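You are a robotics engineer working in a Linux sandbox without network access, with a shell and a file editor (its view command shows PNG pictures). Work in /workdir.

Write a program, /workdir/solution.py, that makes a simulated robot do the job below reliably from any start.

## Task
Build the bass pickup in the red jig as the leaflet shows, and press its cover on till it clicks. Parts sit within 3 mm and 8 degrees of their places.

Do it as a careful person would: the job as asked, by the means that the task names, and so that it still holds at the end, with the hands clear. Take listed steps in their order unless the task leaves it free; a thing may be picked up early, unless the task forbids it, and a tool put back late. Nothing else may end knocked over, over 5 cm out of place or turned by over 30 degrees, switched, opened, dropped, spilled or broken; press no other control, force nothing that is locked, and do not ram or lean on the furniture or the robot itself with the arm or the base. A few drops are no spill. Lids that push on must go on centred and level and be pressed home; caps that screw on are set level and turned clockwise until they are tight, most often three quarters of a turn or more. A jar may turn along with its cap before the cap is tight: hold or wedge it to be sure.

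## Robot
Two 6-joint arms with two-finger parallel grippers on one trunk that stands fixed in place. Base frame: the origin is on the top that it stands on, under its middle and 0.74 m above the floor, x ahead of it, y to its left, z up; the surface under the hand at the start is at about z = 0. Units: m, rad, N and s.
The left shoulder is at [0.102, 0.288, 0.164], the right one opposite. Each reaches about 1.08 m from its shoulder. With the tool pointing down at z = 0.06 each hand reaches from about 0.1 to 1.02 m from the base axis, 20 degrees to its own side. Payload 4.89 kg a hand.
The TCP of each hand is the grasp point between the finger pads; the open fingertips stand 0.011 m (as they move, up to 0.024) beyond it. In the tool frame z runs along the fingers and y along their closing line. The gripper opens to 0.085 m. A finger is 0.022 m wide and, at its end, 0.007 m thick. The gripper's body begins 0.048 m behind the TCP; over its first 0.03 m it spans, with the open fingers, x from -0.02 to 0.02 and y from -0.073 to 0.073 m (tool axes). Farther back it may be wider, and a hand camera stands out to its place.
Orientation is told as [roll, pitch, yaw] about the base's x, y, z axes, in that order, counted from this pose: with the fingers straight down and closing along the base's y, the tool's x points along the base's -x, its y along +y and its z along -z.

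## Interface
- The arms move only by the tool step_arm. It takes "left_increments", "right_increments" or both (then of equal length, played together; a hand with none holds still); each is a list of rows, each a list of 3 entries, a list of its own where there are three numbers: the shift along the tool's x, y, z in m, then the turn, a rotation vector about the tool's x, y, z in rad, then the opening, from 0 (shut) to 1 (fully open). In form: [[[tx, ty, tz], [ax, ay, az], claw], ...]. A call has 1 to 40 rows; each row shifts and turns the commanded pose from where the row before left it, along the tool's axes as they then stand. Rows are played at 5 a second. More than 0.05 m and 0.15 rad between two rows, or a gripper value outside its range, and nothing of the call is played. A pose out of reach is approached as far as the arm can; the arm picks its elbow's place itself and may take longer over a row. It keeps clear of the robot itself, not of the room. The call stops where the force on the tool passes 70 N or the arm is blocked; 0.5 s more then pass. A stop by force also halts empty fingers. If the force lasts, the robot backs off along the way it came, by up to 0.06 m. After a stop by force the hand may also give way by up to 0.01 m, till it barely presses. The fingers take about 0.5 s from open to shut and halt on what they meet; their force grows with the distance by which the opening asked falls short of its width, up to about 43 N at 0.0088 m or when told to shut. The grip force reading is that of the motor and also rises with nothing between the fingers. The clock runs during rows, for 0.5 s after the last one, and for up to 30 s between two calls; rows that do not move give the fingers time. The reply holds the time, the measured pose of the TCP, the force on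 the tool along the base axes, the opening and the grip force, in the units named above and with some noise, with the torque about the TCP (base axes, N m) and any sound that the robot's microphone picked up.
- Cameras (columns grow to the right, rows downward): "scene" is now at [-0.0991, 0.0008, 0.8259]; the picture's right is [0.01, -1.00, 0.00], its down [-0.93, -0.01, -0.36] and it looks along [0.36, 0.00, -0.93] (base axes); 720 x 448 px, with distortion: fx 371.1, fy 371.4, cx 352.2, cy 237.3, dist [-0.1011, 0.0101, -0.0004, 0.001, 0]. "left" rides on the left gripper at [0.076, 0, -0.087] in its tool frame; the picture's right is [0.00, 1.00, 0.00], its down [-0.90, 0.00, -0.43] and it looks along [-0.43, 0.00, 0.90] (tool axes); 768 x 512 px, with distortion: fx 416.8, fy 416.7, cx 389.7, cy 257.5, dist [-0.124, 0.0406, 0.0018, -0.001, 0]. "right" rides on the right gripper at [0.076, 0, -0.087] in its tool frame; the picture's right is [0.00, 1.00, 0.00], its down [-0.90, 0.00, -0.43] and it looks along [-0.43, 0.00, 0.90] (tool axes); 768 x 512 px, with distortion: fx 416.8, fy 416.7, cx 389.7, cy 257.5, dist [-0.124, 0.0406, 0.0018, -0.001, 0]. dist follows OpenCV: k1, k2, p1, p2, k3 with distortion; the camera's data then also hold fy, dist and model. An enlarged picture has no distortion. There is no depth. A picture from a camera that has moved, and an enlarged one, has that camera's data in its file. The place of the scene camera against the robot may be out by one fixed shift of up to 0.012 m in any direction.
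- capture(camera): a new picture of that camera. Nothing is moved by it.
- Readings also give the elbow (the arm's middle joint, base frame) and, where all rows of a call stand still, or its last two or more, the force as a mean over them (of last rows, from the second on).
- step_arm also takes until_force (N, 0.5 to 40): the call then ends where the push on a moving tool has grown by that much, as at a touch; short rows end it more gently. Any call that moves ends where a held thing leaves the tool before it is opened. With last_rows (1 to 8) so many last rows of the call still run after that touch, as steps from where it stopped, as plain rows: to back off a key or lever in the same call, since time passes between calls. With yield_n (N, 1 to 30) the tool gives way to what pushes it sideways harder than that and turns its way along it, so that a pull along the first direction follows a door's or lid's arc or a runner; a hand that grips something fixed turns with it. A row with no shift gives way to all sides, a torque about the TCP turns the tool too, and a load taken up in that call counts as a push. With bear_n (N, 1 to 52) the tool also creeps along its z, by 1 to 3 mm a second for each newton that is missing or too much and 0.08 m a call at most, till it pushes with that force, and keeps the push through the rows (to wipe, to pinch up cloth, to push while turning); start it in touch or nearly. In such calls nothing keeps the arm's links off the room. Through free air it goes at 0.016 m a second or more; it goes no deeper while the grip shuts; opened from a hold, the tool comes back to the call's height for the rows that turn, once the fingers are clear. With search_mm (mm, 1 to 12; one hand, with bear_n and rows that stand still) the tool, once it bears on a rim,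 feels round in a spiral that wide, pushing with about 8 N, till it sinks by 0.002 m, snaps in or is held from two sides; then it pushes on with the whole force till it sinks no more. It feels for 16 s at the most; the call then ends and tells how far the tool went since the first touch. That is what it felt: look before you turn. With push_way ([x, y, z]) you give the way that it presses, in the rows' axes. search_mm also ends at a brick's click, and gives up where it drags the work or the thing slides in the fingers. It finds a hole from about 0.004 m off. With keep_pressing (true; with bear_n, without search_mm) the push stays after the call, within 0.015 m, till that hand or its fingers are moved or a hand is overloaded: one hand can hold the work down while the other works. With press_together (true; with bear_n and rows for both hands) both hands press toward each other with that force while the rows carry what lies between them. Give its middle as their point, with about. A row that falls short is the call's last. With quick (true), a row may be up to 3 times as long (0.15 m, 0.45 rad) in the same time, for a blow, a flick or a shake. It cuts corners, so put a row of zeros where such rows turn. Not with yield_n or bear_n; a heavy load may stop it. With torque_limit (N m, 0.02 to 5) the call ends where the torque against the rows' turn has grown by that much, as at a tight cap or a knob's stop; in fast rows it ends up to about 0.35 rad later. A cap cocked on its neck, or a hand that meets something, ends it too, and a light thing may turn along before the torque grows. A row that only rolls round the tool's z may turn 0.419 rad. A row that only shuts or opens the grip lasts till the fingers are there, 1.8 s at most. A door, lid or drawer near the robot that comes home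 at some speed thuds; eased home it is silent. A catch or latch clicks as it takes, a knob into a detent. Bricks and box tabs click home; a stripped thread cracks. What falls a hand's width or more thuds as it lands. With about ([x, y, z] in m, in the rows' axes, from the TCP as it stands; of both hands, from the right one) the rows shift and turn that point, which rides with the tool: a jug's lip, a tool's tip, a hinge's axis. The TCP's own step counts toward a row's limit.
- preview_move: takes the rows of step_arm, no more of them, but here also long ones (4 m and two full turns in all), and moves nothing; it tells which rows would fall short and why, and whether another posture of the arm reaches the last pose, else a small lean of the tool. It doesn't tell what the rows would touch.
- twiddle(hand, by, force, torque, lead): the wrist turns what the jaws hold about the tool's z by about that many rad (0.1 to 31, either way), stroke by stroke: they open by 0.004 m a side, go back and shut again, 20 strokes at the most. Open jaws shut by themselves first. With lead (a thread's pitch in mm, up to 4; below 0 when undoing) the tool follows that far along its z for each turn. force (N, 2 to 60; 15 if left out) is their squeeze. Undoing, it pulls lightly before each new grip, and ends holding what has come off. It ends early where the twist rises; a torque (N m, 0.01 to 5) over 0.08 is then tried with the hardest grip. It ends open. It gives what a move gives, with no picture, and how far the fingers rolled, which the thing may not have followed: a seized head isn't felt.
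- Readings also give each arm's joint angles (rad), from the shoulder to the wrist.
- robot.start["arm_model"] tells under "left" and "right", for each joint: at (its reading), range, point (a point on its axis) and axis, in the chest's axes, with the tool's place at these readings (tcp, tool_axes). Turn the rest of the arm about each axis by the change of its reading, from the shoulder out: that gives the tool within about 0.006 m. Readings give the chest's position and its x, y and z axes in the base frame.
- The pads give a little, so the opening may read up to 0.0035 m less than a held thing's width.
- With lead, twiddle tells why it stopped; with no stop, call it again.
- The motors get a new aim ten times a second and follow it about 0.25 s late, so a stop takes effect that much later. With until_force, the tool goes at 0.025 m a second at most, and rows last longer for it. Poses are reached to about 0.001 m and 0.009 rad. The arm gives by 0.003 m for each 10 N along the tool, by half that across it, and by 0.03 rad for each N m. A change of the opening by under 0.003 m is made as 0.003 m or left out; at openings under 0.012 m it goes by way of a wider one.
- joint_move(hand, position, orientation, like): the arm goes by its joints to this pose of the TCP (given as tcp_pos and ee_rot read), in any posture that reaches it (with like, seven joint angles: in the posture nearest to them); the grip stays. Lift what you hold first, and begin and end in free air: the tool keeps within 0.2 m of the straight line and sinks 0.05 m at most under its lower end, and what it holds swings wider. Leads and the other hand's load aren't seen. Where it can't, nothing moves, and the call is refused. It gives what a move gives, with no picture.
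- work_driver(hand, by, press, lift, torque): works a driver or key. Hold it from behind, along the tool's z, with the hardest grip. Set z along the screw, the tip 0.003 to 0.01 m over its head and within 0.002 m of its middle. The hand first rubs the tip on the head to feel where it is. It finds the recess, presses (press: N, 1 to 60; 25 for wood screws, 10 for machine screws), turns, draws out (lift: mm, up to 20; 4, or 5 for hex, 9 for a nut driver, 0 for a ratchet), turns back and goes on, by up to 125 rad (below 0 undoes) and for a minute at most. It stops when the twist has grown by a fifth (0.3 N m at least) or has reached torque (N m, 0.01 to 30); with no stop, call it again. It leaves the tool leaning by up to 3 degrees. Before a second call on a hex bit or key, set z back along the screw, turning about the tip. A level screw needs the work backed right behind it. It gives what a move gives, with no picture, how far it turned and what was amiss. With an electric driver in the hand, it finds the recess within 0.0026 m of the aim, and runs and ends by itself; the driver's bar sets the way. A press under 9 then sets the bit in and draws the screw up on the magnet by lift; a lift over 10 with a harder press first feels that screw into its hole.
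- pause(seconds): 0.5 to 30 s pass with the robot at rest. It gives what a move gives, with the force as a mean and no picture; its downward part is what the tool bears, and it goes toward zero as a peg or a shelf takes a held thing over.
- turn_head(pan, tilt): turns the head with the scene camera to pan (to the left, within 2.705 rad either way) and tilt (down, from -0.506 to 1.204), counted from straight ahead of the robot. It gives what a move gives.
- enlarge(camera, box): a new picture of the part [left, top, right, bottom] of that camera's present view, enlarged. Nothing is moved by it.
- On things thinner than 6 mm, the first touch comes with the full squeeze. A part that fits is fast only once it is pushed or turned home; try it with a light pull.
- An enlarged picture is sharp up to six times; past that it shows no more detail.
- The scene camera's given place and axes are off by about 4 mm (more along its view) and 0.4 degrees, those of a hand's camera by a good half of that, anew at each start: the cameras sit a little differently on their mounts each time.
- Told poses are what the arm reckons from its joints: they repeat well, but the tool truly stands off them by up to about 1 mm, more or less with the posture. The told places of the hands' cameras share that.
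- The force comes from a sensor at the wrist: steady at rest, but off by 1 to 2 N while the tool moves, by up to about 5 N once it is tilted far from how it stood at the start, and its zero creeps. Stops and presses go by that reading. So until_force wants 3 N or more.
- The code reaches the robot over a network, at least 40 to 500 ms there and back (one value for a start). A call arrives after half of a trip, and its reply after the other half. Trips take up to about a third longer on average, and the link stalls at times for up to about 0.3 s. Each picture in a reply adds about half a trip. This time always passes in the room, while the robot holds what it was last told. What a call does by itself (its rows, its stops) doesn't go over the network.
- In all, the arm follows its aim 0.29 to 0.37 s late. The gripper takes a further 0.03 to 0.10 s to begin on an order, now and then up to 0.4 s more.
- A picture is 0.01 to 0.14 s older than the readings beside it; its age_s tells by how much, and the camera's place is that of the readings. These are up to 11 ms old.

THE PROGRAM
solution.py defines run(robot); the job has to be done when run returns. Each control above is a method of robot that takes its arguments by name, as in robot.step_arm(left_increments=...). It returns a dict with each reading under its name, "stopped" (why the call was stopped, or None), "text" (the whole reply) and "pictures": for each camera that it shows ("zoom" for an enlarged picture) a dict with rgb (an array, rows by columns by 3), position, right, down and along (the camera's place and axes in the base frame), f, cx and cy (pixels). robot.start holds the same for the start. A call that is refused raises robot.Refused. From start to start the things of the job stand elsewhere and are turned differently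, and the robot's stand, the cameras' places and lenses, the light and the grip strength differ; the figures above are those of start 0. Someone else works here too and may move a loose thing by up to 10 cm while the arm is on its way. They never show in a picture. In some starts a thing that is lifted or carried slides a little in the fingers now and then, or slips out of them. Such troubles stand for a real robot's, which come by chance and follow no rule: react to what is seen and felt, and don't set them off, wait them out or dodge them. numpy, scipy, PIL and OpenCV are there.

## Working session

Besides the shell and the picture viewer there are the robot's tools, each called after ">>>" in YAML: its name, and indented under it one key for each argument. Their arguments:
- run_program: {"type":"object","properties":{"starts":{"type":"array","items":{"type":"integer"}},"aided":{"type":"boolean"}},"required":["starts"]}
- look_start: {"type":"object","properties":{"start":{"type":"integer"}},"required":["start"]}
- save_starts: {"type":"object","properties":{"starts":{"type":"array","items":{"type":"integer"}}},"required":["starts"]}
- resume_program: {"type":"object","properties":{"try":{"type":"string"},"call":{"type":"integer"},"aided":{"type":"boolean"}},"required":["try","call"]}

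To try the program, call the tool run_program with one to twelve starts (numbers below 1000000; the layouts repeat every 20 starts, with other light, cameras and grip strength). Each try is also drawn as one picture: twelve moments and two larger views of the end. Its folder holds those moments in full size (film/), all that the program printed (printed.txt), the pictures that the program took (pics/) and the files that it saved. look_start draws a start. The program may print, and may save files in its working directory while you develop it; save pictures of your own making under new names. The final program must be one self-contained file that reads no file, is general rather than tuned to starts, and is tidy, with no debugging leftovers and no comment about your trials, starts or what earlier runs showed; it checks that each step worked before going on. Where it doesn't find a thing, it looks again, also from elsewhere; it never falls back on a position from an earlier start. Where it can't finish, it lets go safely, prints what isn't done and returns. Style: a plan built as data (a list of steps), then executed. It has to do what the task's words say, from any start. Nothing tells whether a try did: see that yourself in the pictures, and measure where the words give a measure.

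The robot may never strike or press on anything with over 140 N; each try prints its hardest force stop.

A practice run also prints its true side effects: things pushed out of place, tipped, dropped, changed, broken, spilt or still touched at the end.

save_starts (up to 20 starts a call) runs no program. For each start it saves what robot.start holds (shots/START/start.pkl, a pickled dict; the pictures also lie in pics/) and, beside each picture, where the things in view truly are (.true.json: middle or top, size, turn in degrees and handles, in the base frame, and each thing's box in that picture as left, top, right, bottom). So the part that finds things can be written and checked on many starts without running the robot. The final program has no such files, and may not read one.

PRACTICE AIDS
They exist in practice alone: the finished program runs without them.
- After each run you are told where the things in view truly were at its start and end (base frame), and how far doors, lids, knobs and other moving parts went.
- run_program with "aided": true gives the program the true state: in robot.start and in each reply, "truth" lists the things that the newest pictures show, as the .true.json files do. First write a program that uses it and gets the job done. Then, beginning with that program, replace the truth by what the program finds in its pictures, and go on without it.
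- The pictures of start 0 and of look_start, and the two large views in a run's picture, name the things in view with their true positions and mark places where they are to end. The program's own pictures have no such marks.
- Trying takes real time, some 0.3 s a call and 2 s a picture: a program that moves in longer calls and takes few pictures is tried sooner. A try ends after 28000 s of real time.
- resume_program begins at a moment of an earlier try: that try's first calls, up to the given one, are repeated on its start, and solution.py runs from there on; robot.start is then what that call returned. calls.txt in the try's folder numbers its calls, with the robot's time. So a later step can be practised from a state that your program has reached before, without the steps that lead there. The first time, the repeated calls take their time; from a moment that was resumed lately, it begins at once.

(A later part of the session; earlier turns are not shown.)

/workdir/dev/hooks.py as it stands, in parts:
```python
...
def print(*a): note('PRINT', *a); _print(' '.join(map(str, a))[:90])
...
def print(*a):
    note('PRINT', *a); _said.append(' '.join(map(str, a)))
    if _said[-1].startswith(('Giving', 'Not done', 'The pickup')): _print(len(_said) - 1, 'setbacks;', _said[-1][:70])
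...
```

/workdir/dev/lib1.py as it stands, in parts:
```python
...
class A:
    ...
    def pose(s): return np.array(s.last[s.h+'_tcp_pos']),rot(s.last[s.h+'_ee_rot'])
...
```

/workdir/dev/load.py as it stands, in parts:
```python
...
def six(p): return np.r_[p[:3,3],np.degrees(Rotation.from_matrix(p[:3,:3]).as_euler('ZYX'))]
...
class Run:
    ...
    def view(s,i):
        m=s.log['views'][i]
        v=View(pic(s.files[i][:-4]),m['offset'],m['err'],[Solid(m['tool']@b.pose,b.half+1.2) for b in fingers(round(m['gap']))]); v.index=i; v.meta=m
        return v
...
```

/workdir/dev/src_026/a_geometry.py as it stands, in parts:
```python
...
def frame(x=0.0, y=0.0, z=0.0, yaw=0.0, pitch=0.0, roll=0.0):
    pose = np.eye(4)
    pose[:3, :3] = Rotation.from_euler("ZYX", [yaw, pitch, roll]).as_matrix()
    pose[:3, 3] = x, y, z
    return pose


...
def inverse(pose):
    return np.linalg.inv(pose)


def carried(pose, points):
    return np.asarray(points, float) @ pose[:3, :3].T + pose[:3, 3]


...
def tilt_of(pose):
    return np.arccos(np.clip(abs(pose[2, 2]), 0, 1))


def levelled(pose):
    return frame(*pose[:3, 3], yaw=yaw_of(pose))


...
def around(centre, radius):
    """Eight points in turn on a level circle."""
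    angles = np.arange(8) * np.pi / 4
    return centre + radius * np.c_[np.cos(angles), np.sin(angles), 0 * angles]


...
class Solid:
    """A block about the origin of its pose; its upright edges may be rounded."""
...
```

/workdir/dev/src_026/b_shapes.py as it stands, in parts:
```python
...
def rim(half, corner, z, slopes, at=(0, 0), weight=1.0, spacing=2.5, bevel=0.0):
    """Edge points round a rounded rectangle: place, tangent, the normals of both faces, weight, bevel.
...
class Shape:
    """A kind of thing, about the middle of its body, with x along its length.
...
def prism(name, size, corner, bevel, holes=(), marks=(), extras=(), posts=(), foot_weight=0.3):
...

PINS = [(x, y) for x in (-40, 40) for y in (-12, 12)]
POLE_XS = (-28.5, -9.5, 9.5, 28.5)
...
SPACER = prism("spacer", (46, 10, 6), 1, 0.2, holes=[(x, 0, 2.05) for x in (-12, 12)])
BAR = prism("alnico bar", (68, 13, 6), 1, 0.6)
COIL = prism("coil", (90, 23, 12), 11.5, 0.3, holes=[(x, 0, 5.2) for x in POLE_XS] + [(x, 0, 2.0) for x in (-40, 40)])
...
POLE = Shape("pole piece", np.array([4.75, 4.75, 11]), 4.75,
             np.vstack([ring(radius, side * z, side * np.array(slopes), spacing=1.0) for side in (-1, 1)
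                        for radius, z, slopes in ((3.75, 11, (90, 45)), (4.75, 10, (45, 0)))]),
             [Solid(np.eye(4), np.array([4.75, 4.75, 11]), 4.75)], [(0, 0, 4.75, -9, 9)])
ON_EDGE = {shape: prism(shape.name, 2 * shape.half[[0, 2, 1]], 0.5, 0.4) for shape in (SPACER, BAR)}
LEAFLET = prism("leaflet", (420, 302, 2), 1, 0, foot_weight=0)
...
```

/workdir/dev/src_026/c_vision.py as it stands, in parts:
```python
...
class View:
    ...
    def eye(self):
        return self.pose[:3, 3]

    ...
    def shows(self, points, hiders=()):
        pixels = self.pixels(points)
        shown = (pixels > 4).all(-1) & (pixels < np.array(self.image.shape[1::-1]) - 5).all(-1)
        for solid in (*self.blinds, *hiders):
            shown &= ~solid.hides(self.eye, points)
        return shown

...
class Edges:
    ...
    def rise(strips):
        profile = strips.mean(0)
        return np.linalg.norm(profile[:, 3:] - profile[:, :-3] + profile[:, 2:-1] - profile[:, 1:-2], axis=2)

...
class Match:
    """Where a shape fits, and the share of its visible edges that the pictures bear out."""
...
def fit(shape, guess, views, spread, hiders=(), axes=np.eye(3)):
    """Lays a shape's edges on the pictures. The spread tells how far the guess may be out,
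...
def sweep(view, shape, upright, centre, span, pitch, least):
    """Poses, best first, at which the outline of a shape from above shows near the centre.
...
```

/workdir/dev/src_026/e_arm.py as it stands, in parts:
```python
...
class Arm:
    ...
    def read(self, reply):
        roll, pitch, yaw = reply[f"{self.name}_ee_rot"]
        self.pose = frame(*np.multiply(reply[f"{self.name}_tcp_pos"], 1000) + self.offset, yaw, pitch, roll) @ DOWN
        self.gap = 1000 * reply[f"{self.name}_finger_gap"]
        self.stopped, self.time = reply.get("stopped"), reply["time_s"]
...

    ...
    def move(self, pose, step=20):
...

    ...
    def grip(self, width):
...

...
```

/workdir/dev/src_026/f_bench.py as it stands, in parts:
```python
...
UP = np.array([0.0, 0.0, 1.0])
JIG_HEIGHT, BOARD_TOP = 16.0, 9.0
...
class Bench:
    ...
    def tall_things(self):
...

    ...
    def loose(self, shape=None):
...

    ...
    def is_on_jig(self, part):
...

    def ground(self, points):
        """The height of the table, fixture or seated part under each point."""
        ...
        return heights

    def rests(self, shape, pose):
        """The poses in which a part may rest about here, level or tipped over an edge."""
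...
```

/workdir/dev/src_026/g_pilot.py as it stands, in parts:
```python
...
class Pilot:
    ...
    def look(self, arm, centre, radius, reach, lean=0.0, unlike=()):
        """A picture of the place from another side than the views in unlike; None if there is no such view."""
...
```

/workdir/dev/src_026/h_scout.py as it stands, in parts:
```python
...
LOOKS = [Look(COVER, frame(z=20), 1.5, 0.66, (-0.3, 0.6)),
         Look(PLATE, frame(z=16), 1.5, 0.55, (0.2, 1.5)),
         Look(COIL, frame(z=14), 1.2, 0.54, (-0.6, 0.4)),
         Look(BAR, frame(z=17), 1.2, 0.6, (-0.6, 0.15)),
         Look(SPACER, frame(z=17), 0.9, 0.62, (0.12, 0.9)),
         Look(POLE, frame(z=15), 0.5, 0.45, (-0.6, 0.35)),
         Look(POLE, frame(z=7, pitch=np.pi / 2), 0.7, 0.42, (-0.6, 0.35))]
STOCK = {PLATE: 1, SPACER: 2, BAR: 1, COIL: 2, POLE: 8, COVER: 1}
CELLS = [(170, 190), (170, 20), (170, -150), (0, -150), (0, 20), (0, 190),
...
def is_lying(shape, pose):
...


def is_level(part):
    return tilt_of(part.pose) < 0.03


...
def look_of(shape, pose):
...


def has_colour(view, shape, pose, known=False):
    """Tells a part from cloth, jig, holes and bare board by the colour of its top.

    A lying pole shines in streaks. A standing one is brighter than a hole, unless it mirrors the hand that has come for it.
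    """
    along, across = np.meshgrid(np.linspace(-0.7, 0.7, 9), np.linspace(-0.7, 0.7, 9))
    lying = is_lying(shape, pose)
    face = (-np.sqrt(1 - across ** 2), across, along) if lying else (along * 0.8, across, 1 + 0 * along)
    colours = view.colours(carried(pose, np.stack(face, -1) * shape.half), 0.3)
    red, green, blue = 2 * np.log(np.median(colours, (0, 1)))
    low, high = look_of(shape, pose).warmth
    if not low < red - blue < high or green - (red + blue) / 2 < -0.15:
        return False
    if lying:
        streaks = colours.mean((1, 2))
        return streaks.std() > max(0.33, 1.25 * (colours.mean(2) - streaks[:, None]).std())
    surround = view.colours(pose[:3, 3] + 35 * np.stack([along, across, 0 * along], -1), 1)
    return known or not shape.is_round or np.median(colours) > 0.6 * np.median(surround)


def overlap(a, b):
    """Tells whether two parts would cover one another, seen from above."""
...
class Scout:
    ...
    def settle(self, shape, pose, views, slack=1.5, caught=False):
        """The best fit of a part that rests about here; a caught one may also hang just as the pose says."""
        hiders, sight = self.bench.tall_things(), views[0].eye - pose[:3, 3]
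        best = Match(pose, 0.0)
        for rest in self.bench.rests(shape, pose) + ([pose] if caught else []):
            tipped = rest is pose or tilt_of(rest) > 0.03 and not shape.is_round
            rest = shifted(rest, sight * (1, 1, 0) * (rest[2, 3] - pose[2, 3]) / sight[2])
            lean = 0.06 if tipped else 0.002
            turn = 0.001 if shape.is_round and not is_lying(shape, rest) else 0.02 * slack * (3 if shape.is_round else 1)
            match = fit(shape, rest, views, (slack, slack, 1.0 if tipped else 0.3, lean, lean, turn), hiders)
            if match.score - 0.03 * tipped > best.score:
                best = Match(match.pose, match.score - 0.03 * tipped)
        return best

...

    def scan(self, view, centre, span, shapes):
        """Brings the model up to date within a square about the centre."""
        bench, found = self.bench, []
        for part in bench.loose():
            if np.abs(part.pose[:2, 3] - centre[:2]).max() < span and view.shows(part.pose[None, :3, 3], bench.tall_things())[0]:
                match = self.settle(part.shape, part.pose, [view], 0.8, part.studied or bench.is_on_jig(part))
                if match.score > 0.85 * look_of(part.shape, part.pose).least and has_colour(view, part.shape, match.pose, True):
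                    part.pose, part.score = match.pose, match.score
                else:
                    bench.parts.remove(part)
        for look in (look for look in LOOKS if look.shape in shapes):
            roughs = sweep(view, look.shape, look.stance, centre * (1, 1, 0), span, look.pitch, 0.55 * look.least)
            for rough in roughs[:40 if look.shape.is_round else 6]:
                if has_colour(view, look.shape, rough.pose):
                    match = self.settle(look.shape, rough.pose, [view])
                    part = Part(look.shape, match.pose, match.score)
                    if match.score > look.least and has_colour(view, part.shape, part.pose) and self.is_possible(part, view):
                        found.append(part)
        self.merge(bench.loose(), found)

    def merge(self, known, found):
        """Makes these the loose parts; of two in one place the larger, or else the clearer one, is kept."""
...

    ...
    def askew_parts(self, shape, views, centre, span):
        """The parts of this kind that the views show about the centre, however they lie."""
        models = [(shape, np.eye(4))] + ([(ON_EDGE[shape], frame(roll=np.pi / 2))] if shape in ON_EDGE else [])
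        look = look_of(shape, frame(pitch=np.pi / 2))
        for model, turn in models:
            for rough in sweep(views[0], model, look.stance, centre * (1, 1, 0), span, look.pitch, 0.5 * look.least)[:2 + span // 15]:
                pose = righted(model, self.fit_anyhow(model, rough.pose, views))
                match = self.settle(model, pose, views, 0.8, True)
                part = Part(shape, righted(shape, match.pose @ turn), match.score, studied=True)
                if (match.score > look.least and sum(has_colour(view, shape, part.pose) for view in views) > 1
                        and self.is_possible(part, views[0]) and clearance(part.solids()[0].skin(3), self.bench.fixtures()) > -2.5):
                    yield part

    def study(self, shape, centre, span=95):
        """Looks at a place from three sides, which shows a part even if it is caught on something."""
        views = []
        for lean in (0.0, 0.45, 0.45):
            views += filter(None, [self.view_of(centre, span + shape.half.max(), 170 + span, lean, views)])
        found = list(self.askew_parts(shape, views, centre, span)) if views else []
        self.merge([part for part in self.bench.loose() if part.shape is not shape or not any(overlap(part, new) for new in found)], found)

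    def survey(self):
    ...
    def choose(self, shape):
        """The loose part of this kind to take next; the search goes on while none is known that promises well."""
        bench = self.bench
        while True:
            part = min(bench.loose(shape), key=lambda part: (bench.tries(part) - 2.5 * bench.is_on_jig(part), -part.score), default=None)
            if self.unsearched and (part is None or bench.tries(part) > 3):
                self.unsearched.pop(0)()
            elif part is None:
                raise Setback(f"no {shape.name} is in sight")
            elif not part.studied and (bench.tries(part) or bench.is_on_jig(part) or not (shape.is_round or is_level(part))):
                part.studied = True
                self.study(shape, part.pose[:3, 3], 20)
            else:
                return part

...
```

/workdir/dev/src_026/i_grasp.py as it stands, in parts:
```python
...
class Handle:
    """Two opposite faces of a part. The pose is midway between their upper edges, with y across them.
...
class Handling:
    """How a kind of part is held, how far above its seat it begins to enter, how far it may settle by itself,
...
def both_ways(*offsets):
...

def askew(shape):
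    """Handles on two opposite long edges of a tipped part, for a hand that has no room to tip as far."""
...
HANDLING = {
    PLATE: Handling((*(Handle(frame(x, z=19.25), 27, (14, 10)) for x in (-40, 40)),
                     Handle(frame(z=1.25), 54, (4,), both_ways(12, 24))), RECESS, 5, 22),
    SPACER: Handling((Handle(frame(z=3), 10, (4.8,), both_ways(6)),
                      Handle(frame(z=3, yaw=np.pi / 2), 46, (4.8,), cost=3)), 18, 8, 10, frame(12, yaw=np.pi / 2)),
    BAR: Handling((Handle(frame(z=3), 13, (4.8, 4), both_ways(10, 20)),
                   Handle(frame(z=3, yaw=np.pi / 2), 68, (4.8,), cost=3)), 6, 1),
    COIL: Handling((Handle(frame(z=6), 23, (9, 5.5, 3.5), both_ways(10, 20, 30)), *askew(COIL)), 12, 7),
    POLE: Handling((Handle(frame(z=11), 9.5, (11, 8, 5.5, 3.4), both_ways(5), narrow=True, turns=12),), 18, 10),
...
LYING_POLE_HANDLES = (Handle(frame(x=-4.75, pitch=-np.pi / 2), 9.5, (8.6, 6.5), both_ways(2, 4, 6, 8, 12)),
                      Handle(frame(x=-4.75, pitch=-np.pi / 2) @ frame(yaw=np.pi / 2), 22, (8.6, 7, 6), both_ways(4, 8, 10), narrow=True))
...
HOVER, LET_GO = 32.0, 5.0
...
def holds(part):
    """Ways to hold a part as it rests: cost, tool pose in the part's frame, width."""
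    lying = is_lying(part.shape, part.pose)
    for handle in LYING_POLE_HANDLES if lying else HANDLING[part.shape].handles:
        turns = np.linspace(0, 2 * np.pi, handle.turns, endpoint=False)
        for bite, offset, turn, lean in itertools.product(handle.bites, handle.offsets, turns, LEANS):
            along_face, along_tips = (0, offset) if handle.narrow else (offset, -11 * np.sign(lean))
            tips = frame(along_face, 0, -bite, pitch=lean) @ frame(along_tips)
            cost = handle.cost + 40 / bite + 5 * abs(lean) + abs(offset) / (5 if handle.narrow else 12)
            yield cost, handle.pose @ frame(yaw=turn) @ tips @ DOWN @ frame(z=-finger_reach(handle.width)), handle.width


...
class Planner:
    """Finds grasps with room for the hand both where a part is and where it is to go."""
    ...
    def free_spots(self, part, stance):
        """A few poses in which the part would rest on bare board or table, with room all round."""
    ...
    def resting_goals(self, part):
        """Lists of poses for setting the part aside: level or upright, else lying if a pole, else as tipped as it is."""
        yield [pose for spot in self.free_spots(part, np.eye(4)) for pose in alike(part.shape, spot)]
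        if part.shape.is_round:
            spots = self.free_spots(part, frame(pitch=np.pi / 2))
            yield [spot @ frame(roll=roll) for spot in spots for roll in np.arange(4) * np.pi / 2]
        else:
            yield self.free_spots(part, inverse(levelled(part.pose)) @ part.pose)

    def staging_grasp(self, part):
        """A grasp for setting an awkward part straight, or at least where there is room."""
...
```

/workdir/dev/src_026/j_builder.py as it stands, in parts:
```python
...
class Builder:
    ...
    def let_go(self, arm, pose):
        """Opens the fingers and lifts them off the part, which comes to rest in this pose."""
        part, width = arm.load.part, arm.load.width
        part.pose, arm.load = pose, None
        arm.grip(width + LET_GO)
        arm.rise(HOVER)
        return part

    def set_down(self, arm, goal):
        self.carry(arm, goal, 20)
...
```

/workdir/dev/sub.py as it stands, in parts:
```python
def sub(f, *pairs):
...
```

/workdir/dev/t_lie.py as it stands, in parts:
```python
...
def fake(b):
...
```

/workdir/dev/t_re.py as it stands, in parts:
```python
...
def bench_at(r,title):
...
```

```bash
cd /workdir; export OMP_NUM_THREADS=1 OPENBLAS_NUM_THREADS=1; cat > /tmp/e.py <<'E'
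from sub import sub
sub('src/b_shapes.py',
('''PINS = [(x, y)''','''def on_edge(shape, *levels):
    """The model of a flat part that stands on a long side; lines run round that side at the given levels."""
    rims = np.vstack([rim(shape.half, shape.corner, side * z, (side * slope, 0), bevel=0.3 * (slope > 0)) for side in (-1, 1)
                      for z, slope in ((shape.half[2], 90), *((level, 0) for level in levels))])
    rims[:, :12] = carried(frame(roll=np.pi / 2), rims[:, :12].reshape(-1, 3)).reshape(-1, 12)
    return Shape(shape.name, shape.half[[0, 2, 1]], 0.5, rims, [Solid(np.eye(4), shape.half[[0, 2, 1]], 0.5)])


PINS = [(x, y)'''),
('''ON_EDGE = {shape: prism(shape.name, 2 * shape.half[[0, 2, 1]], 0.5, 0.4) for shape in (SPACER, BAR)}''',
 '''ON_EDGE = {COIL: on_edge(COIL, 4.5), **{shape: prism(shape.name, 2 * shape.half[[0, 2, 1]], 0.5, 0.4) for shape in (SPACER, BAR)}}'''))
sub('src/h_scout.py',
('''STOCK = {''','''COPPER = (0.5, 2.5)
STOCK = {'''),
('''def is_level(part):''','''def is_on_edge(shape, pose):
    return shape in ON_EDGE and abs(pose[2, 1]) > 0.8


def is_level(part):'''),
('''    face = (-np.sqrt(1 - across ** 2), across, along) if lying else (along * 0.8, across, 1 + 0 * along)
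    colours = view.colours(carried(pose, np.stack(face, -1) * shape.half), 0.3)
    red, green, blue = 2 * np.log(np.median(colours, (0, 1)))
    low, high = look_of(shape, pose).warmth
''','''    face = (-np.sqrt(1 - across ** 2), across, along) if lying else (along * 0.8, across, 1 + 0 * along)
    low, high = look_of(shape, pose).warmth
    if is_on_edge(shape, pose):
        face = (along * 0.8, np.sign(pose[2, 1]) + 0 * along, across * 0.8)
        low, high = COPPER if shape is COIL else (low, high)
    colours = view.colours(carried(pose, np.stack(face, -1) * shape.half), 0.3)
    red, green, blue = 2 * np.log(np.median(colours, (0, 1)))
'''),
('''        best = Match(pose, 0.0)
        for rest in self.bench.rests(shape, pose) + ([pose] if caught else []):
''','''        best, rests = Match(pose, 0.0), self.bench.rests(shape, pose)
        if caught and not any(abs(rest[2, 3] - pose[2, 3]) < 1.8 and tilt_of(inverse(rest) @ pose) < 0.07 for rest in rests):
            rests.append(pose)
        for rest in rests:
'''),
('''    def scan(self, view, centre, span, shapes):
        """Brings the model up to date within a square about the centre."""
        bench, found = self.bench, []
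        for part in bench.loose():
            if np.abs(part.pose[:2, 3] - centre[:2]).max() < span and view.shows(part.pose[None, :3, 3], bench.tall_things())[0]:
                match = self.settle(part.shape, part.pose, [view], 0.8, part.studied or bench.is_on_jig(part))
                if match.score > 0.85 * look_of(part.shape, part.pose).least and has_colour(view, part.shape, match.pose, True):
                    part.pose, part.score = match.pose, match.score
                else:
                    bench.parts.remove(part)
        for look''','''    def recheck(self, parts, views, centre, span):
        """Fits those of the parts anew that lie in a square about the centre, and forgets any that no longer shows."""
        bench, hiders = self.bench, self.bench.tall_things()
        for part in parts:
            if np.abs(part.pose[:2, 3] - centre[:2]).max() < span and views[0].shows(part.pose[None, :3, 3], hiders)[0]:
                if part.studied:
                    match = fit(part.shape, part.pose, views, (0.8, 0.8, 0.02, 0.001, 0.001, 0.03), hiders)
                else:
                    match = self.settle(part.shape, part.pose, views, 0.8, bench.is_on_jig(part))
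                if (match.score > 0.85 * look_of(part.shape, part.pose).least
                        and (part.studied or has_colour(views[0], part.shape, match.pose, True))):
                    part.pose, part.score = match.pose, match.score
                else:
                    bench.parts.remove(part)

    def scan(self, view, centre, span, shapes):
        """Brings the model up to date within a square about the centre."""
        bench, found = self.bench, []
        self.recheck(bench.loose(), [view], centre, span)
        for look'''),
('''        look = look_of(shape, frame(pitch=np.pi / 2))
        for model, turn in models:
            for rough in sweep(views[0], model, look.stance, centre * (1, 1, 0), span, look.pitch, 0.5 * look.least)[:2 + span // 15]:
''','''        look = look_of(shape, frame(pitch=np.pi / 2))
        top = self.bench.ground(np.vstack([around(centre, radius) for radius in np.linspace(0, span, 6)])).max()
        floors = [centre * (1, 1, 0) + z * UP for z in np.linspace(0, top - BOARD_TOP, 1 + int(top / 20))]
        for model, turn in models:
            roughs = [rough for floor in floors
                      for rank, rough in enumerate(sweep(views[0], model, look.stance, floor, span, look.pitch, 0.5 * look.least)[:40])
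                      if rank == 0 or has_colour(views[0], shape, rough.pose @ turn)]
            for rough in sorted(roughs, key=lambda rough: -rough.score)[:1 + len(floors) + span // 15]:
'''),
('''        found = list(self.askew_parts(shape, views, centre, span)) if views else []
        self.merge([part for part in self.bench.loose() if part.shape is not shape or not any(overlap(part, new) for new in found)], found)
''','''        if views:
            self.recheck(self.bench.loose(shape), views, centre, span)
            found = list(self.askew_parts(shape, views, centre, span))
            self.merge([part for part in self.bench.loose() if part.shape is not shape or not any(overlap(part, new) for new in found)], found)
'''),
('''                part.studied = True
                self.study(shape, part.pose[:3, 3], 20)
''','''                self.study(shape, part.pose[:3, 3], 20)
                part.studied = True
'''))
sub('src/i_grasp.py',
('''    COIL: Handling((Handle(frame(z=6), 23, (9, 5.5, 3.5), both_ways(10, 20, 30)), *askew(COIL)), 12, 7),''',
 '''    COIL: Handling((Handle(frame(z=6), 23, (9, 5.5, 3.5), both_ways(10, 20, 30)), *askew(COIL),
                    *(Handle(frame(roll=side * np.pi / 2) @ frame(z=11.5), 12, (7, 5), both_ways(12, 24), cost=8) for side in (-1, 1))), 12, 7),'''),
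('''    lying = is_lying(part.shape, part.pose)
    for handle in LYING_POLE_HANDLES if lying else HANDLING[part.shape].handles:
''','''    tilt = tilt_of(part.pose) if part.shape.is_round else 0
    for handle in (*(HANDLING[part.shape].handles if tilt < 1.2 else ()), *(LYING_POLE_HANDLES if tilt > 0.5 else ())):
'''),
('''        """Lists of poses for setting the part aside: level or upright, else lying if a pole, else as tipped as it is."""''',
 '''        """Lists of poses for setting the part aside: level or upright; else a pole lying, and a flat part tipped so that it falls flat."""'''),
('''            yield self.free_spots(part, inverse(levelled(part.pose)) @ part.pose)
''','''            stances = [frame(roll=side * 0.8) for side in (-1, 1)]
            yield [frame(*spot[:3, 3]) @ frame(yaw=yaw) @ frame(*-spot[:3, 3]) @ spot
                   for stance in stances for spot in self.free_spots(part, stance) for yaw in (0, np.pi)]
            yield self.free_spots(part, inverse(levelled(part.pose)) @ part.pose)
'''))
sub('src/j_builder.py',
('''        arm.grip(width + LET_GO)
        arm.rise(HOVER)
''','''        arm.grip(width + LET_GO)
        if abs(arm.aim[2, 1]) > 0.3:
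            arm.move(arm.aim @ frame(z=-15), 5)
        arm.rise(HOVER)
'''))
E
PYTHONPATH=dev python3 /tmp/e.py
cat > dev/t_study.py <<'E'
src=open('/workdir/dev/t_lie.py').read().split("R=Run")[0]; exec(src)
import warnings; warnings.simplefilter('ignore')
CASES=[('026_start68','rear coil',COIL,(58,59,60),(350,-24,16),70),('026_start80','rear coil',COIL,(71,72,73),(293,89,16),70),
('026_start80','front coil',COIL,(58,59,60),(403,-111,10),20),('026_start72','alnico',BAR,(52,53,54),(322,52,16),70),
('026_start62','pole piece 2 into the rear',POLE,(104,105,106),(342,31,34),20),('026_start74','pole piece 4 into the rear',POLE,(129,130,131),(319,51,52),20),
('026_start62','pole piece 3 into the front',POLE,(74,75,76),(340,37,16),70),('026_start70','pole piece 4 into the rear',POLE,(287,288,289),(318,-66,20),20),
('026_start63','pole piece 3 into the rear',POLE,(126,127,128),(140,-262,16),70)]
def job(k):
    d,st,shape,vs,c,span=CASES[k]
    R=Run('runs/'+d); b,sc=bench_at(R,st); views=[R.view(i) for i in vs]; t=time.time()
    found=list(sc.askew_parts(shape,views,np.array(c,float),span)); out=f'{d} {shape.name} {time.time()-t:.0f}s\n'
    sc.merge([p for p in b.loose() if p.shape is not shape],found); pl=Planner(fake(b))
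    for p in found:
        out+=f'   {six(p.pose)} {p.score:.2f} kept {p in b.parts}'
        if p in b.parts:
            out+=' single '+str([round(float(fit(shape,p.pose,[v],(0.8,0.8,0.02,0.001,0.001,0.03)).score),2) for v in views])
            t=time.time(); g=pl.staging_grasp(p); out+=' grasp '+(f'{g.arm.name} w{g.width} open {g.opening} tilt {np.degrees(tilt_of(p.pose@g.hold)):.0f} goal {six(g.goal)}' if g else 'none')+f' {time.time()-t:.0f}s'
        out+='\n'
    return out
if __name__=='__main__':
    with Pool(2) as p: print(''.join(p.map(job,[int(a) for a in sys.argv[1:]] or range(len(CASES)),1)))
E
timeout 550 python3 dev/t_study.py
```

```text
026_start68 coil 28s
   [393.82 -74.6   20.84  90.44  -0.01 -89.99] 0.63 kept True single [0.62, 0.76, 0.75] grasp right w12 open 24 tilt 0 goal [ 410.96 -130.71   21.43  -89.78    0.    -45.84] 8s
   [393.82 -74.6   20.84  90.44  -0.01 -89.99] 0.63 kept False
026_start80 coil 32s
   [316.6   69.49  34.65  96.27  -0.01 -89.39] 0.60 kept False
   [315.73  77.29  34.67  96.25  -0.   -89.4 ] 0.55 kept False
   [315.8   76.75  34.69  96.24  -0.   -89.4 ] 0.55 kept False
   [317.21  63.87  34.64  96.34  -0.02 -89.39] 0.71 kept False
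   [317.08  64.92  34.64  96.15   0.   -89.4 ] 0.67 kept False
   [317.21  63.87  34.64  96.34  -0.02 -89.39] 0.71 kept False
   [317.21  63.88  34.64  96.34  -0.02 -89.39] 0.71 kept False
   [317.21  63.83  34.64  96.34  -0.02 -89.39] 0.71 kept True single [0.66, 0.8, 0.82] grasp left w12 open 24 tilt 1 goal [ 261.2  -231.39   12.43   90.15    0.    -45.84] 9s
026_start80 coil 8s
   [ 401.97 -111.07   12.19   89.66    0.4    34.33] 0.76 kept True single [0.85, 0.8, 0.82] grasp right w23 open 28 tilt 36 goal [360.83 -91.12  15.    90.15   0.     0.  ] 1s
   [ 402.01 -110.75   12.09   89.77    1.     34.35] 0.70 kept False
026_start72 alnico bar 11s
   [252.74 100.34  11.59  89.44   0.03  -0.01] 0.78 kept False
   [252.74 100.34  11.59  89.44   0.03  -0.01] 0.78 kept False
   [252.74 100.34  11.59  89.44   0.03  -0.01] 0.78 kept True single [0.87, 0.78, 0.81] grasp left w13 open 25 tilt 0 goal [250.99  60.19  12.    89.9    0.     0.  ] 0s
026_start62 pole piece 6s
   [331.67  37.98  45.98  32.54  90.    -0.  ] 0.61 kept False
   [331.67  37.99  45.98  32.53  90.     0.  ] 0.61 kept True single [0.72, 0.58, 0.59] grasp left w9.5 open 21.5 tilt 34 goal [ 309.85  140.87   20.   -134.96    0.      0.  ] 8s
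026_start74 pole piece 4s
   [319.73  60.6   46.71  27.12  89.99   0.  ] 0.68 kept True single [0.84, 0.76, 0.73] grasp left w9.5 open 21.5 tilt 34 goal [ 289.78  140.84   20.   -135.08    0.      0.  ] 6s
026_start62 pole piece 4s
   [ 335.51   35.67   46.53 -153.3    89.07   -0.  ] 0.60 kept True single [0.66, 0.67, 0.64] grasp left w9.5 open 21.5 tilt 33 goal [ 309.85  140.87   20.   -134.96    0.      0.  ] 6s
026_start70 pole piece 1s
   [320.62 -65.21  18.78 179.12  55.31   0.  ] 0.77 kept True single [0.87, 0.83, 0.84] grasp right w9.5 open 17.5 tilt 55 goal [ 250.02  -21.57   20.   -179.95    0.      0.  ] 1s
026_start63 pole piece 2s
```

```bash
cd /workdir; export OMP_NUM_THREADS=1 OPENBLAS_NUM_THREADS=1; cat > /tmp/a.py <<'E'
exec(open('/workdir/dev/t_re.py').read())
for d,st,vs,c,span in (('runs/026_start63','pole piece 3 into the rear',(126,127,128),(140,-262,16),70),('runs/026_start63','pole piece 3 into the rear',(223,224,225),(90,-229,16),95),('runs/026_start70','pole piece 4 into the rear',(287,288,289),(318,-66,20),70)):
    R=Run(d); b,sc=bench_at(R,st); views=[R.view(i) for i in vs]; c=np.array(c,float)
    look=LOOKS[-1]
    print(d)
    for rough in sweep(views[0],POLE,look.stance,c*(1,1,0),span,look.pitch,0.5*look.least)[:8]:
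        print('  ',six(rough.pose)[:4],'%.2f'%rough.score,[has_colour(v,POLE,rough.pose) for v in views])
E
python3 /tmp/a.py 2>/dev/null
```

```text
runs/026_start63
   [ 154.7  -252.2     7.      5.14] 0.58 [np.False_, np.False_, np.False_]
   [ 156.8 -261.3    7.     0. ] 0.57 [np.False_, np.False_, np.True_]
   [ 195.3  -255.      7.     15.43] 0.57 [False, np.False_, False]
   [ 199.5  -300.5     7.     87.43] 0.56 [False, False, False]
   [ 174.3  -254.3     7.    169.71] 0.56 [np.False_, np.False_, np.False_]
   [ 172.9  -269.7     7.     10.29] 0.55 [np.False_, np.False_, np.False_]
   [ 194.6  -294.2     7.    174.86] 0.55 [False, np.False_, False]
   [ 175.7  -306.1     7.      5.14] 0.53 [np.False_, np.False_, np.False_]
runs/026_start63
   [ 155.8  -261.9     7.    174.86] 0.64 [np.True_, np.False_, np.True_]
   [ 174.7  -272.4     7.    174.86] 0.61 [np.False_, np.False_, np.False_]
   [ 174.7 -252.8    7.     0. ] 0.58 [np.False_, np.False_, np.False_]
   [ 174.7 -296.9    7.     0. ] 0.57 [np.False_, np.False_, np.False_]
   [ 174.7  -223.4     7.      5.14] 0.57 [np.False_, np.False_, np.False_]
   [ 174.7  -287.8     7.    174.86] 0.56 [np.False_, np.False_, np.False_]
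   [ 174.7  -194.      7.    174.86] 0.56 [np.False_, np.False_, np.False_]
   [ 174.7  -306.      7.      5.14] 0.55 [np.False_, np.False_, np.False_]
runs/026_start70
   [322.2 -66.7   7.    0. ] 0.64 [np.True_, np.False_, np.True_]
   [303.3 -77.2   7.    0. ] 0.60 [np.False_, np.False_, np.False_]
   [294.9  -77.2    7.     5.14] 0.59 [False, np.False_, np.False_]
   [299.8  -72.3    7.    87.43] 0.57 [np.False_, np.False_, False]
   [317.3  -19.1    7.    87.43] 0.51 [False, False, False]
   [295.6  -66.7    7.   174.86] 0.49 [False, np.False_, False]
   [319.4  -80.     7.    92.57] 0.44 [np.False_, np.False_, np.False_]
   [301.9 -87.    7.    0. ] 0.42 [False, np.False_, np.False_]
```

```bash
cd /workdir; export OMP_NUM_THREADS=1 OPENBLAS_NUM_THREADS=1; cat > /tmp/e.py <<'E'
from sub import sub
sub('src/h_scout.py',
('''if rank == 0 or has_colour(views[0], shape, rough.pose @ turn)]''','''if rank == 0 or any(has_colour(view, shape, rough.pose @ turn) for view in views)]'''))
E
PYTHONPATH=dev python3 /tmp/e.py; timeout 550 python3 dev/t_study.py 4 5 6 7 8 | grep -v "kept False"; cat dev/tricks.py dev/resume.py dev/mkresume.py | head -120
```

```text
026_start62 pole piece 6s
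   [331.67  37.99  45.98  32.53  90.     0.  ] 0.61 kept True single [0.72, 0.58, 0.59] grasp left w9.5 open 21.5 tilt 34 goal [ 309.85  140.87   20.   -134.96    0.      0.  ] 8s
026_start74 pole piece 5s
   [319.73  60.6   46.71  27.12  89.99   0.  ] 0.68 kept True single [0.84, 0.76, 0.73] grasp left w9.5 open 21.5 tilt 34 goal [ 289.78  140.84   20.   -135.08    0.      0.  ] 6s
026_start62 pole piece 5s
   [ 335.51   35.67   46.53 -153.3    89.07   -0.  ] 0.60 kept True single [0.66, 0.67, 0.64] grasp left w9.5 open 21.5 tilt 33 goal [ 309.85  140.87   20.   -134.96    0.      0.  ] 6s
026_start70 pole piece 1s
   [320.62 -65.21  18.78 179.12  55.31   0.  ] 0.77 kept True single [0.87, 0.83, 0.84] grasp right w9.5 open 17.5 tilt 55 goal [ 250.02  -21.57   20.   -179.95    0.      0.  ] 1s
026_start63 pole piece 3s
   [ 157.18 -261.4    10.59    0.17   54.51    0.  ] 0.71 kept True single [0.78, 0.69, 0.79] grasp right w9.5 open 17.5 tilt 43 goal [199.94 -59.25  20.    45.01   0.     0.  ] 1s

# ---- practice only: puts parts into awkward poses, to exercise the recovery
DROP_P = 0.17
_co2 = Builder.carry_out
def _misplace(s, step, goals_of, height):
    r = _dice['r']; part = s.scout.choose(step.shape)
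    if not (is_level(part) or part.shape is POLE): return
    g = s.planner.grasp(part, goals_of(part), 1)
    if g is None or not s.approach(part, g): return note('TRICK none')
    LOG['tag'] = 'trick'; s.take(part, g); arm = g.arm; arm.load.safe = True
    s.carry(arm, g.goal, 20); tool = g.goal @ inverse(arm.load.pose); arm.feel(raised(tool, height), 3, 2)
    note('INJECT trick', part.shape.name, six(arm.pose @ arm.load.pose))
    arm.grip(g.width + 6); arm.rise(HOVER); arm.grip(g.width - SQUEEZE); s.recover(step)
def _tricky(s, step):
    r = _dice['r']
    try:
        if step.title.startswith(('left spacer', 'alnico')) and r.random() < 0.4:
            s.scout.start_afresh(step.shape)
            _misplace(s, step, lambda part: [p for a in (1, -1) for spot in s.planner.free_spots(part, frame(roll=a * np.pi / 2)) for p in (spot, frame(*spot[:3, 3], np.pi / 2) @ frame(*-spot[:3, 3]) @ spot)], 0)
        if step.title in ('pole piece 3 into the front coil', 'pole piece 4 into the rear coil') and r.random() < 0.6:
            s.scout.start_afresh(step.shape); at = s.bench.jig @ frame(r.uniform(-35, 35), r.uniform(-16, 16), 42, r.uniform(0, np.pi))
            _misplace(s, step, lambda part: [at @ frame(yaw=y, pitch=np.pi / 2) @ frame(yaw=k * np.pi / 4) for y in (0, np.pi) for k in range(8)], 0)
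    except Setback as e:
        note('TRICK failed', e)
        with suppress(Setback): s.recover(step)
    return _co2(s, step)
Builder.carry_out = _tricky

import base64
_ST = pickle.loads(base64.b64decode(b'gASVehQAAAAAAAB9lCiMAW6UTdICjAV0cmllZJRdlCiMFm51bXB5Ll9jb3JlLm11bHRpYXJyYXmUjAxfcmVjb25zdHJ1Y3SUk5SMBW51bXB5lIwHbmRhcnJheZSTlEsAhZRDAWKUh5RSlChLAUsChZRoB4wFZHR5cGWUk5SMAmY4lImIh5RSlChLA4wBPJROTk5K/////0r/////SwB0lGKJQxCJjIfHTxl0QDhFsINlhU1AlHSUYmgGaAlLAIWUaAuHlFKUKEsBSwKFlGgTiUMQovHx33nJcECTtdMmM9FdwJR0lGJoBmgJSwCFlGgLh5RSlChLAUsChZRoE4lDEH+JV4iiD3FAx4Pie0myYsCUdJRiaAZoCUsAhZRoC4eUUpQoSwFLAoWUaBOJQxBPydzHUhNxQP0L2BtUtmLAlHSUYmgGaAlLAIWUaAuHlFKUKEsBSwKFlGgTiUMQj2x9wyLRcEDbkKZEU8tdwJR0lGJoBmgJSwCFlGgLh5RSlChLAUsChZRoE4lDEOEu6Vo/0XBAorTeQGHHXcCUdJRiaAZoCUsAhZRoC4eUUpQoSwFLAoWUaBOJQxBFtG6UxhFxQNuy/pd/s2LAlHSUYmgGaAlLAIWUaAuHlFKUKEsBSwKFlGgTiUMQxrLElMYRcUChRr5B2bNiwJR0lGJoBmgJSwCFlGgLh5RSlChLAUsChZRoE4lDEBIUY8bau3BAuf0sI1fgXcCUdJRiaAZoCUsAhZRoC4eUUpQoSwFLAoWUaBOJQxBW9xtcfnRyQKUZKLiDD2NAlHSUYmgGaAlLAIWUaAuHlFKUKEsBSwKFlGgTiUMQ6ndIxQFUckAK7uKO0FNhQJR0lGJljANqaWeUaAZoCUsAhZRoC4eUUpQoSwFLBEsEhpRoE4lDgMCazJ05BXk/eVKS39j/778AAAAAAAAAAA3Nh1XFvnRAeVKS39j/7z/AmsydOQV5PwAAAAAAAAAA0kWgMrrmQ0AAAAAAAAAAAAAAAAAAAAAAAAAAAAAA8D8AAAAAAAAwQAAAAAAAAAAAAAAAAAAAAAAAAAAAAAAAAAAAAAAAAPA/lHSUYowFYm9hcmSUaAZoCUsAhZRoC4eUUpQoSwFLBEsEhpRoE4lDgIBNwQaNrGE/5X2DHvv/778AAAAAAAAAAFO3pxMTvXRA5X2DHvv/7z+ATcEGjaxhPwAAAAAAAAAAjgV4CBK3Q0AAAAAAAAAAAAAAAAAAAAAAAAAAAAAA8D8AAAAAAAAwQAAAAAAAAAAAAAAAAAAAAAAAAAAAAAAAAAAAAAAAAPA/lHSUYowHbGVhZmxldJRoBmgJSwCFlGgLh5RSlChLAUsESwSGlGgTiUOAkNmGqHCWq78zHtR4GfTvvwAAAAAAAAAAKS/F/qGZfUAzHtR4GfTvP5DZhqhwlqu/AAAAAAAAAABl/X8xObpeQAAAAAAAAAAAAAAAAAAAAAAAAAAAAADwPwCYxRJ7G/o/AAAAAAAAAAAAAAAAAAAAAAAAAAAAAAAAAAAAAAAA8D+UdJRijAVwYXJ0c5RdlCgojAliYXNlcGxhdGWUaAZoCUsAhZRoC4eUUpQoSwFLBEsEhpRoE4lDgH60vnTLoYE/V9nPRrL/778AAAAAAAAAALwzCLmet3RAV9nPRrL/7z9+tL50y6GBPwAAAAAAAAAAfSmAlAEhREAAAAAAAAAAAAAAAAAAAAAAAAAAAAAA8D+amZmZmdk1QAAAAAAAAAAAAAAAAAAAAAAAAAAAAAAAAAAAAAAAAPA/lHSUYmgEjAZzY2FsYXKUk5RoE0MIC5yrBnxx5z+UhpRSlIh0lCiMBnNwYWNlcpRoBmgJSwCFlGgLh5RSlChLAUsESwSGlGgTiUOAvwrbvpr/7z80V7jA8x+EPwAAAAAAAAAAgcDQZSO8dEAyV7jA8x+Ev70K276a/+8/AAAAAAAAAAARzF0gjd1TQAAAAAAAAAAAAAAAAAAAAAAAAAAAAADwP7m0mhHyHTpAAAAAAAAAAAAAAAAAAAAAAAAAAAAAAAAAAAAAAAAA8D+UdJRiaHNoE0MIExeuVTeD6z+UhpRSlIh0lChoeGgGaAlLAIWUaAuHlFKUKEsBSwRLBIaUaBOJQ4CLdW0gEf/vP98HGTYB6Y4/AAAAAAAAAACigQcOc6x0QOIHGTYB6Y6/inVtIBH/7z8AAAAAA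AAAAEApYjSTNq+/AAAAAAAAAAAAAAAAAAAAAAAAAAAAAPA/+n7sRg8aOkAAAAAAAAAAAAAAAAAAAAAAAAAAAAAAAAAAAAAAAADwP5R0lGJoc2gTQwg3D/iW9SPrP5SGlFKUiHSUKIwKYWxuaWNvIGJhcpRoBmgJSwCFlGgLh5RSlChLAUsESwSGlGgTiUOA4UhO0d1nhD86byPml//vvwAAAAAAAAAAu3S4GD2udEAybyPml//vP91ITtHdZ4Q/AAAAAAAAAAAPES/BvtBDQAAAAAAAAAAAAAAAAAAAAAD+///////vP985idl1GDpAAAAAAAAAAAAAAAAAAAAAAAAAAAAAAAAAAAAAAAAA8D+UdJRiaHNoE0MIm9lFzRw+6z+UhpRSlIh0lCiMBGNvaWyUaAZoCUsAhZRoC4eUUpQoSwFLBEsEhpRoE4lDgMJJAYmmvnc/HBXuwtz/778AAAAAAAAAAJblJp2x/3NAIBXuwtz/7z+8SQGJpr53PwAAAAAAAAAAqWJGUOMBREAAAAAAAAAAAAAAAAAAAAAAAAAAAAAA8D+Ok0YUj4xBQAAAAAAAAAAAAAAAAAAAAAAAAAAAAAAAAAAAAAAAAPA/lHSUYmhzaBNDCABa4ijuaOs/lIaUUpSIdJQoaJhoBmgJSwCFlGgLh5RSlChLAUsESwSGlGgTiUOAmRfQQXf6hz/pZh5BcP/vvwAAAAAAAAAAYCPTlAJ9dUDrZh5BcP/vP5UX0EF3+oc/AAAAAAAAAADztSwsR8hDQAAAAAAAAAAAAAAAAAAAAAAAAAAAAADwP6IYdVzAikFAAAAAAAAAAAAAAAAAAAAAAAAAAAAAAAAAAAAAAAAA8D+UdJRiaHNoE0MIG9PQfOwu7D+UhpRSlIh0lCiMCnBvbGUgcGllY2WUaAZoCUsAhZRoC4eUUpQoSwFLBEsEhpRoE4lDgM2X7Bzd/+8/v0eBJUGgdz8AAAAAAAAAAOJIQqfi93NAukeBJUGgd7/Nl+wc3f/vPwAAAAAAAAAAO+S/Yu7gJkAAAAAAAAAAAAAAAAAAAAAA////////7z96ZfYdiBBBQAAAAAAAAAAAAAAAAAAAAAAAAAAAAAAAAAAAAAAAAPA/lHSUYmhzaBNDCO6g0P55fuk/lIaUUpSIdJQoaK1oBmgJSwCFlGgLh5RSlChLAUsESwSGlGgTiUOAl2qJE+H/7z+9bHj6WD52PwAAAAAAAAAAeFOBzsz/c0C4bHj6WD52v5pqiRPh/+8/AAAAAAAAAADLMz9et8A+QAAAAAAAAAAAAAAAAAAAAAAAAAAAAADwP05FZOA7DkFAAAAAAAAAAAAAAAAAAAAAAAAAAAAAAAAAAAAAAAAA8D+UdJRiaHNoE0MIR/+KEHBR7D+UhpRSlIh0lChorWgGaAlLAIWUaAuHlFKUKEsBSwRLBIaUaBOJQ4CYIW4l2v/vP80qJwQtnHg/AAAAAAAAAAD9BMyApQJ0QM0qJwQtnHi/myFuJdr/7z8AAAAAAAAAAJZpXKrK9UhAAAAAAAAAAAAAAAAAAAAAAAAAAAAAAPA/tP2ubAkNQUAAAAAAAAAAAAAAAAAAAAAAAAAAAAAAAAAAAAAAAADwP5R0lGJoc2gTQwhQvfJBv3TqP5SGlFKUiHSUKGitaAZoCUsAhZRoC4eUUpQoSwFLBEsEhpRoE4lDgKtR77S5/+8/oKH6QKDEgD8AAAAAAAAAAHiFxWxxCHRAoKH6QKDEgL+rUe+0uf/vPwAAAAAAAAAAjpB3AJJLUUAAAAAAAAAAAAAAAAAAAAAAAAAAAAAA8D9mTD+3iAxBQAAAAAAAAAAAAAAAAAAAAAAAAAAAAAAAAAAAAAAAAPA/lHSUYmhzaBNDCNa4IR0wyOQ/lIaUUpSIdJQojAVjb3ZlcpRoBmgJSwCFlGgLh5RSlChLAUsESwSGlGgTiUOAEDTO0KlsbT/tTcR48v/vv9lZRgQ7T+S+CgVL0i7feUCT87J48v/vP8xRd+mpbG0/T5rsQBF6875easPKi9NqQPIeY2dfg/M+ZZFF6GAr5L6N2OH////vP7qprEoFCjRAAAAAAAAAAAAAAAAAAAAAAAAAAAAAAAAAAAAAAAAA8D+UdJRiaHNoE0MIjGTRMOBn7T+UhpRSlIl0lChorWgGaAlLAIWUaAuHlFKUKEsBSwRLBIaUaBOJQ4B5NjBRuP/vP1hCzCvZ7oA/AAAAAAAAAADi3WqFood1QFhCzCvZ7oC/eTYwUbj/7z8AAAAAAAAAgH5c/xRwGyhAAAAAAAAAAIAAAAAAAAAAAAAAAAAAAPA/GMxCQfMQQUAAAAAAAAAAAAAAAAAAAAAAAAAAAAAAAAAAAAAAAADwP5R0lGJoc2gTQwhrWfbi0NzoP5SGlFKUiHSUK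GitaAZoCUsAhZRoC4eUUpQoSwFLBEsEhpRoE4lDgMIYJx5iWuO+JXSdEWuA7L+yibEUzBjdv2Kh/p9TEHFAOPtzZUqH8j6YRcsUzBjdv79dhRFrgOw/jIHgEA21YsD3sOT////vv2KHLF5F8og+tf1aSfbm9D6lGJIMmYYrQAAAAAAAAAAAAAAAAAAAAAAAAAAAAAAAAAAAAAAAAPA/lHSUYmhzaBNDCKr9MH9MtuY/lIaUUpSJdJQoaK1oBmgJSwCFlGgLh5RSlChLAUsESwSGlGgTiUOAT9/E1QR2sD6fQvsCDebvv7bum04oXLS//TLRa4LAcEDtcKykhnLqviCVok4oXLS/5EvwAg3m7z+yTy9DS9BdwDYB9f///++/kGWBtsXEWj5WAIIE+YbqviEmmYTDjStAAAAAAAAAAAAAAAAAAAAAAAAAAAAAAAAAAAAAAAAA8D+UdJRiaHNoE0MImlOuvIkb5D+UhpRSlIl0lGWMBmZpdHRlZJRdlCiMFmJhc2VwbGF0ZSBpbnRvIHRoZSBqaWeUSwCGlIwZbGVmdCBzcGFjZXIgb250byBpdHMgcGluc5RLAYaUjBpyaWdodCBzcGFjZXIgb250byBpdHMgcGluc5RLAoaUjBthbG5pY28gYmFyIGJldHdlZW4gdGhlIHJpYnOUSwOGlIwYZnJvbnQgY29pbCBvbnRvIGl0cyBwaW5zlEsEhpSMF3JlYXIgY29pbCBvbnRvIGl0cyBwaW5zlEsFhpSMIHBvbGUgcGllY2UgMSBpbnRvIHRoZSBmcm9udCBjb2lslEsGhpSMIHBvbGUgcGllY2UgMiBpbnRvIHRoZSBmcm9udCBjb2lslEsHhpSMIHBvbGUgcGllY2UgMyBpbnRvIHRoZSBmcm9udCBjb2lslEsIhpSMIHBvbGUgcGllY2UgNCBpbnRvIHRoZSBmcm9udCBjb2lslEsJhpSMH3BvbGUgcGllY2UgMSBpbnRvIHRoZSByZWFyIGNvaWyUSwuGlGWMB3dvcmtpbmeUjARsZWZ0lIwEYXJtc5RdlCgoaAZoCUsAhZRoC4eUUpQoSwFLA4WUaBOJQxgAUAmO7cbqPwDPVGyJbM8/AEAEvQaZnz+UdJRiaAZoCUsAhZRoC4eUUpQoSwFLBEsEhpRoE4lDgDK5M/z//+8/vMkdpVrl9L7gqEc5mr0ev0HoMmhxmeO/FKEK8sCG9D4ADMCI9v/vPwhvOGbanGi/BG9sw1x1z7/AgJK9lcEeP+5gzSfZnGg/r2Mphfb/7z/mB1yC200HQAAAAAAAAAAAAAAAAAAAAAAAAAAAAAAAAAAAAAAAAPA/lHSUYmgGaAlLAIWUaAuHlFKUKEsBSwRLBIaUaBOJQ4CcpTFvzv/vv5EoqSFV0Hs/nn1zxSeiUT/QYhK624l1QJocB/mDz3s/FNN/G8//7z/VZwy27clHvxMcwqFgXChA4/exFLq2Ub9qp04wfIxHv3X1lTv+/++/k/ZgxeQwWUAAAAAAAAAAAAAAAAAAAAAAAAAAAAAAAAAAAAAAAADwP5R0lGJHQEDAAAAAAAB9lCiMAWaUR0B6DMzMzMzNjAJjeJRHQHhbMzMzMzOMAmN5lEdAcBgAAAAAAIwEZGlzdJRoBmgJSwCFlGgLh5RSlChLAUsFhZRoE4lDKFg5tMh2vr+/RGlv8IXJpD+Sy39Iv31dP/yp8dJNYlC/AAAAAAAAAACUdJRidXSUKGgGaAlLAIWUaAuHlFKUKEsBSwOFlGgTiUMYAAAAAAAAAAAAAAAAAAAAAADvYseiOdG/lHSUYmgGaAlLAIWUaAuHlFKUKEsBSwRLBIaUaBOJQ4AOtDpo///vP1jzyDfy+UM/NlvonqrYPL+3lHZhuYsSwJLjnBvl/kO/1VoIuf3/7z9yHhL/PPpVvyuASeilAOW/2K2nU/DKPD/4zo/9XPtVP0uG++j9/+8/w7hG0rm7zj8AAAAAAAAAAAAAAAAAAAAAAAAAAAAAAAAAAAAAAADwP5R0lGJoBmgJSwCFlGgLh5RSlChLAUsESwSGlGgTiUOAR+IM1f//77/X3GHf4jY6PwAAAAAAAAAAMzMzMzP/eEDX3GHf4jY6P0fiDNX//+8/AAAAAAAAAACamZmZmUGAwAAAAAAAAAAAAAAAAAAAAAABAAAAAADwv6ITp8vY8XNAAAAAAAAAAAAAAAAAAAAAAAAAAAAAAAAAAAAAAAAA8D+UdJRiR0BF8zMzMzMzfZQoai4BAABHQHoMzMzMzM1qLwEAAEdAeFszMzMzM2owAQAAR0BwGAAAAAAAajEBAABoBmgJSwCFlGgLh5RSlChLAUsFhZRoE4lDKFg5tMh2vr+/RGlv8IXJpD+Sy39Iv31dP/yp8dJNYlC/AAAAAAAAA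ACUdJRidXSUZXUu'))
_prep = Builder.prepare
_PLAN = make_plan(); _first = [s.title for s in _PLAN].index('pole piece 2 into the rear coil')
def make_plan(): return _PLAN[_first:_first + 2]
_init = Builder.__init__
def _i(self, robot):
    robot.start = dict(robot.pause(seconds=0.5), pictures={k: dict(a[4], rgb=np.zeros((512, 768, 3))) for k, a in zip(('left', 'right'), _ST['arms'])})
    _init(self, robot)
Builder.__init__ = _i
def _prepare(s):
    b = s.bench; sh = {x.name: x for x in STOCK}
    b.jig, b.board, b.leaflet = _ST['jig'], _ST['board'], _ST['leaflet']
    b.parts = [Part(sh[p[0]], p[1], p[2], p[3]) for p in _ST['parts']]; b.tried = _ST.get('tried', [])
    s.fitted = {next(x for x in _PLAN if x.title == t): b.parts[i] for t, i in _ST['fitted']}
    for a, (off, err, aim, width, _) in zip(s.pilot.arms, _ST['arms']):
        a.shift_origin(off); a.lens_error = err; a.aim = aim; a.width = width
        if a.name == _ST['working']: s.pilot.working = a
Builder.prepare = _prepare
# mkresume.py run_dir "step title prefix" [n_steps] -> dev/resume.py ; prints the call number to resume from
import pickle,sys,base64
log=pickle.load(open(sys.argv[1]+'/log.pkl','rb'))
title=[t for t in log['states'] if t.startswith(sys.argv[2])][0]; st=log['states'][title]
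n=int(sys.argv[3]) if len(sys.argv)>3 else 99
open('/workdir/dev/resume.py','w').write(f'''
import base64
_ST = pickle.loads(base64.b64decode({base64.b64encode(st)!r}))
_prep = Builder.prepare
_PLAN = make_plan(); _first = [s.title for s in _PLAN].index({title!r})
def make_plan(): return _PLAN[_first:_first + {n}]
_init = Builder.__init__
def _i(self, robot):
    robot.start = dict(robot.pause(seconds=0.5), pictures={{k: dict(a[4], rgb=np.zeros((512, 768, 3))) for k, a in zip(('left', 'right'), _ST['arms'])}})
    _init(self, robot)
Builder.__init__ = _i
def _prepare(s):
    b = s.bench; sh = {{x.name: x for x in STOCK}}
    b.jig, b.board, b.leaflet = _ST['jig'], _ST['board'], _ST['leaflet']
    b.parts = [Part(sh[p[0]], p[1], p[2], p[3]) for p in _ST['parts']]; b.tried = _ST.get('tried', [])
    s.fitted = {{next(x for x in _PLAN if x.title == t): b.parts[i] for t, i in _ST['fitted']}}
    for a, (off, err, aim, width, _) in zip(s.pilot.arms, _ST['arms']):
        a.shift_origin(off); a.lens_error = err; a.aim = aim; a.width = width
        if a.name == _ST['working']: s.pilot.working = a
Builder.prepare = _prepare
''')
print(title,'call',pickle.loads(st)['n'])
```

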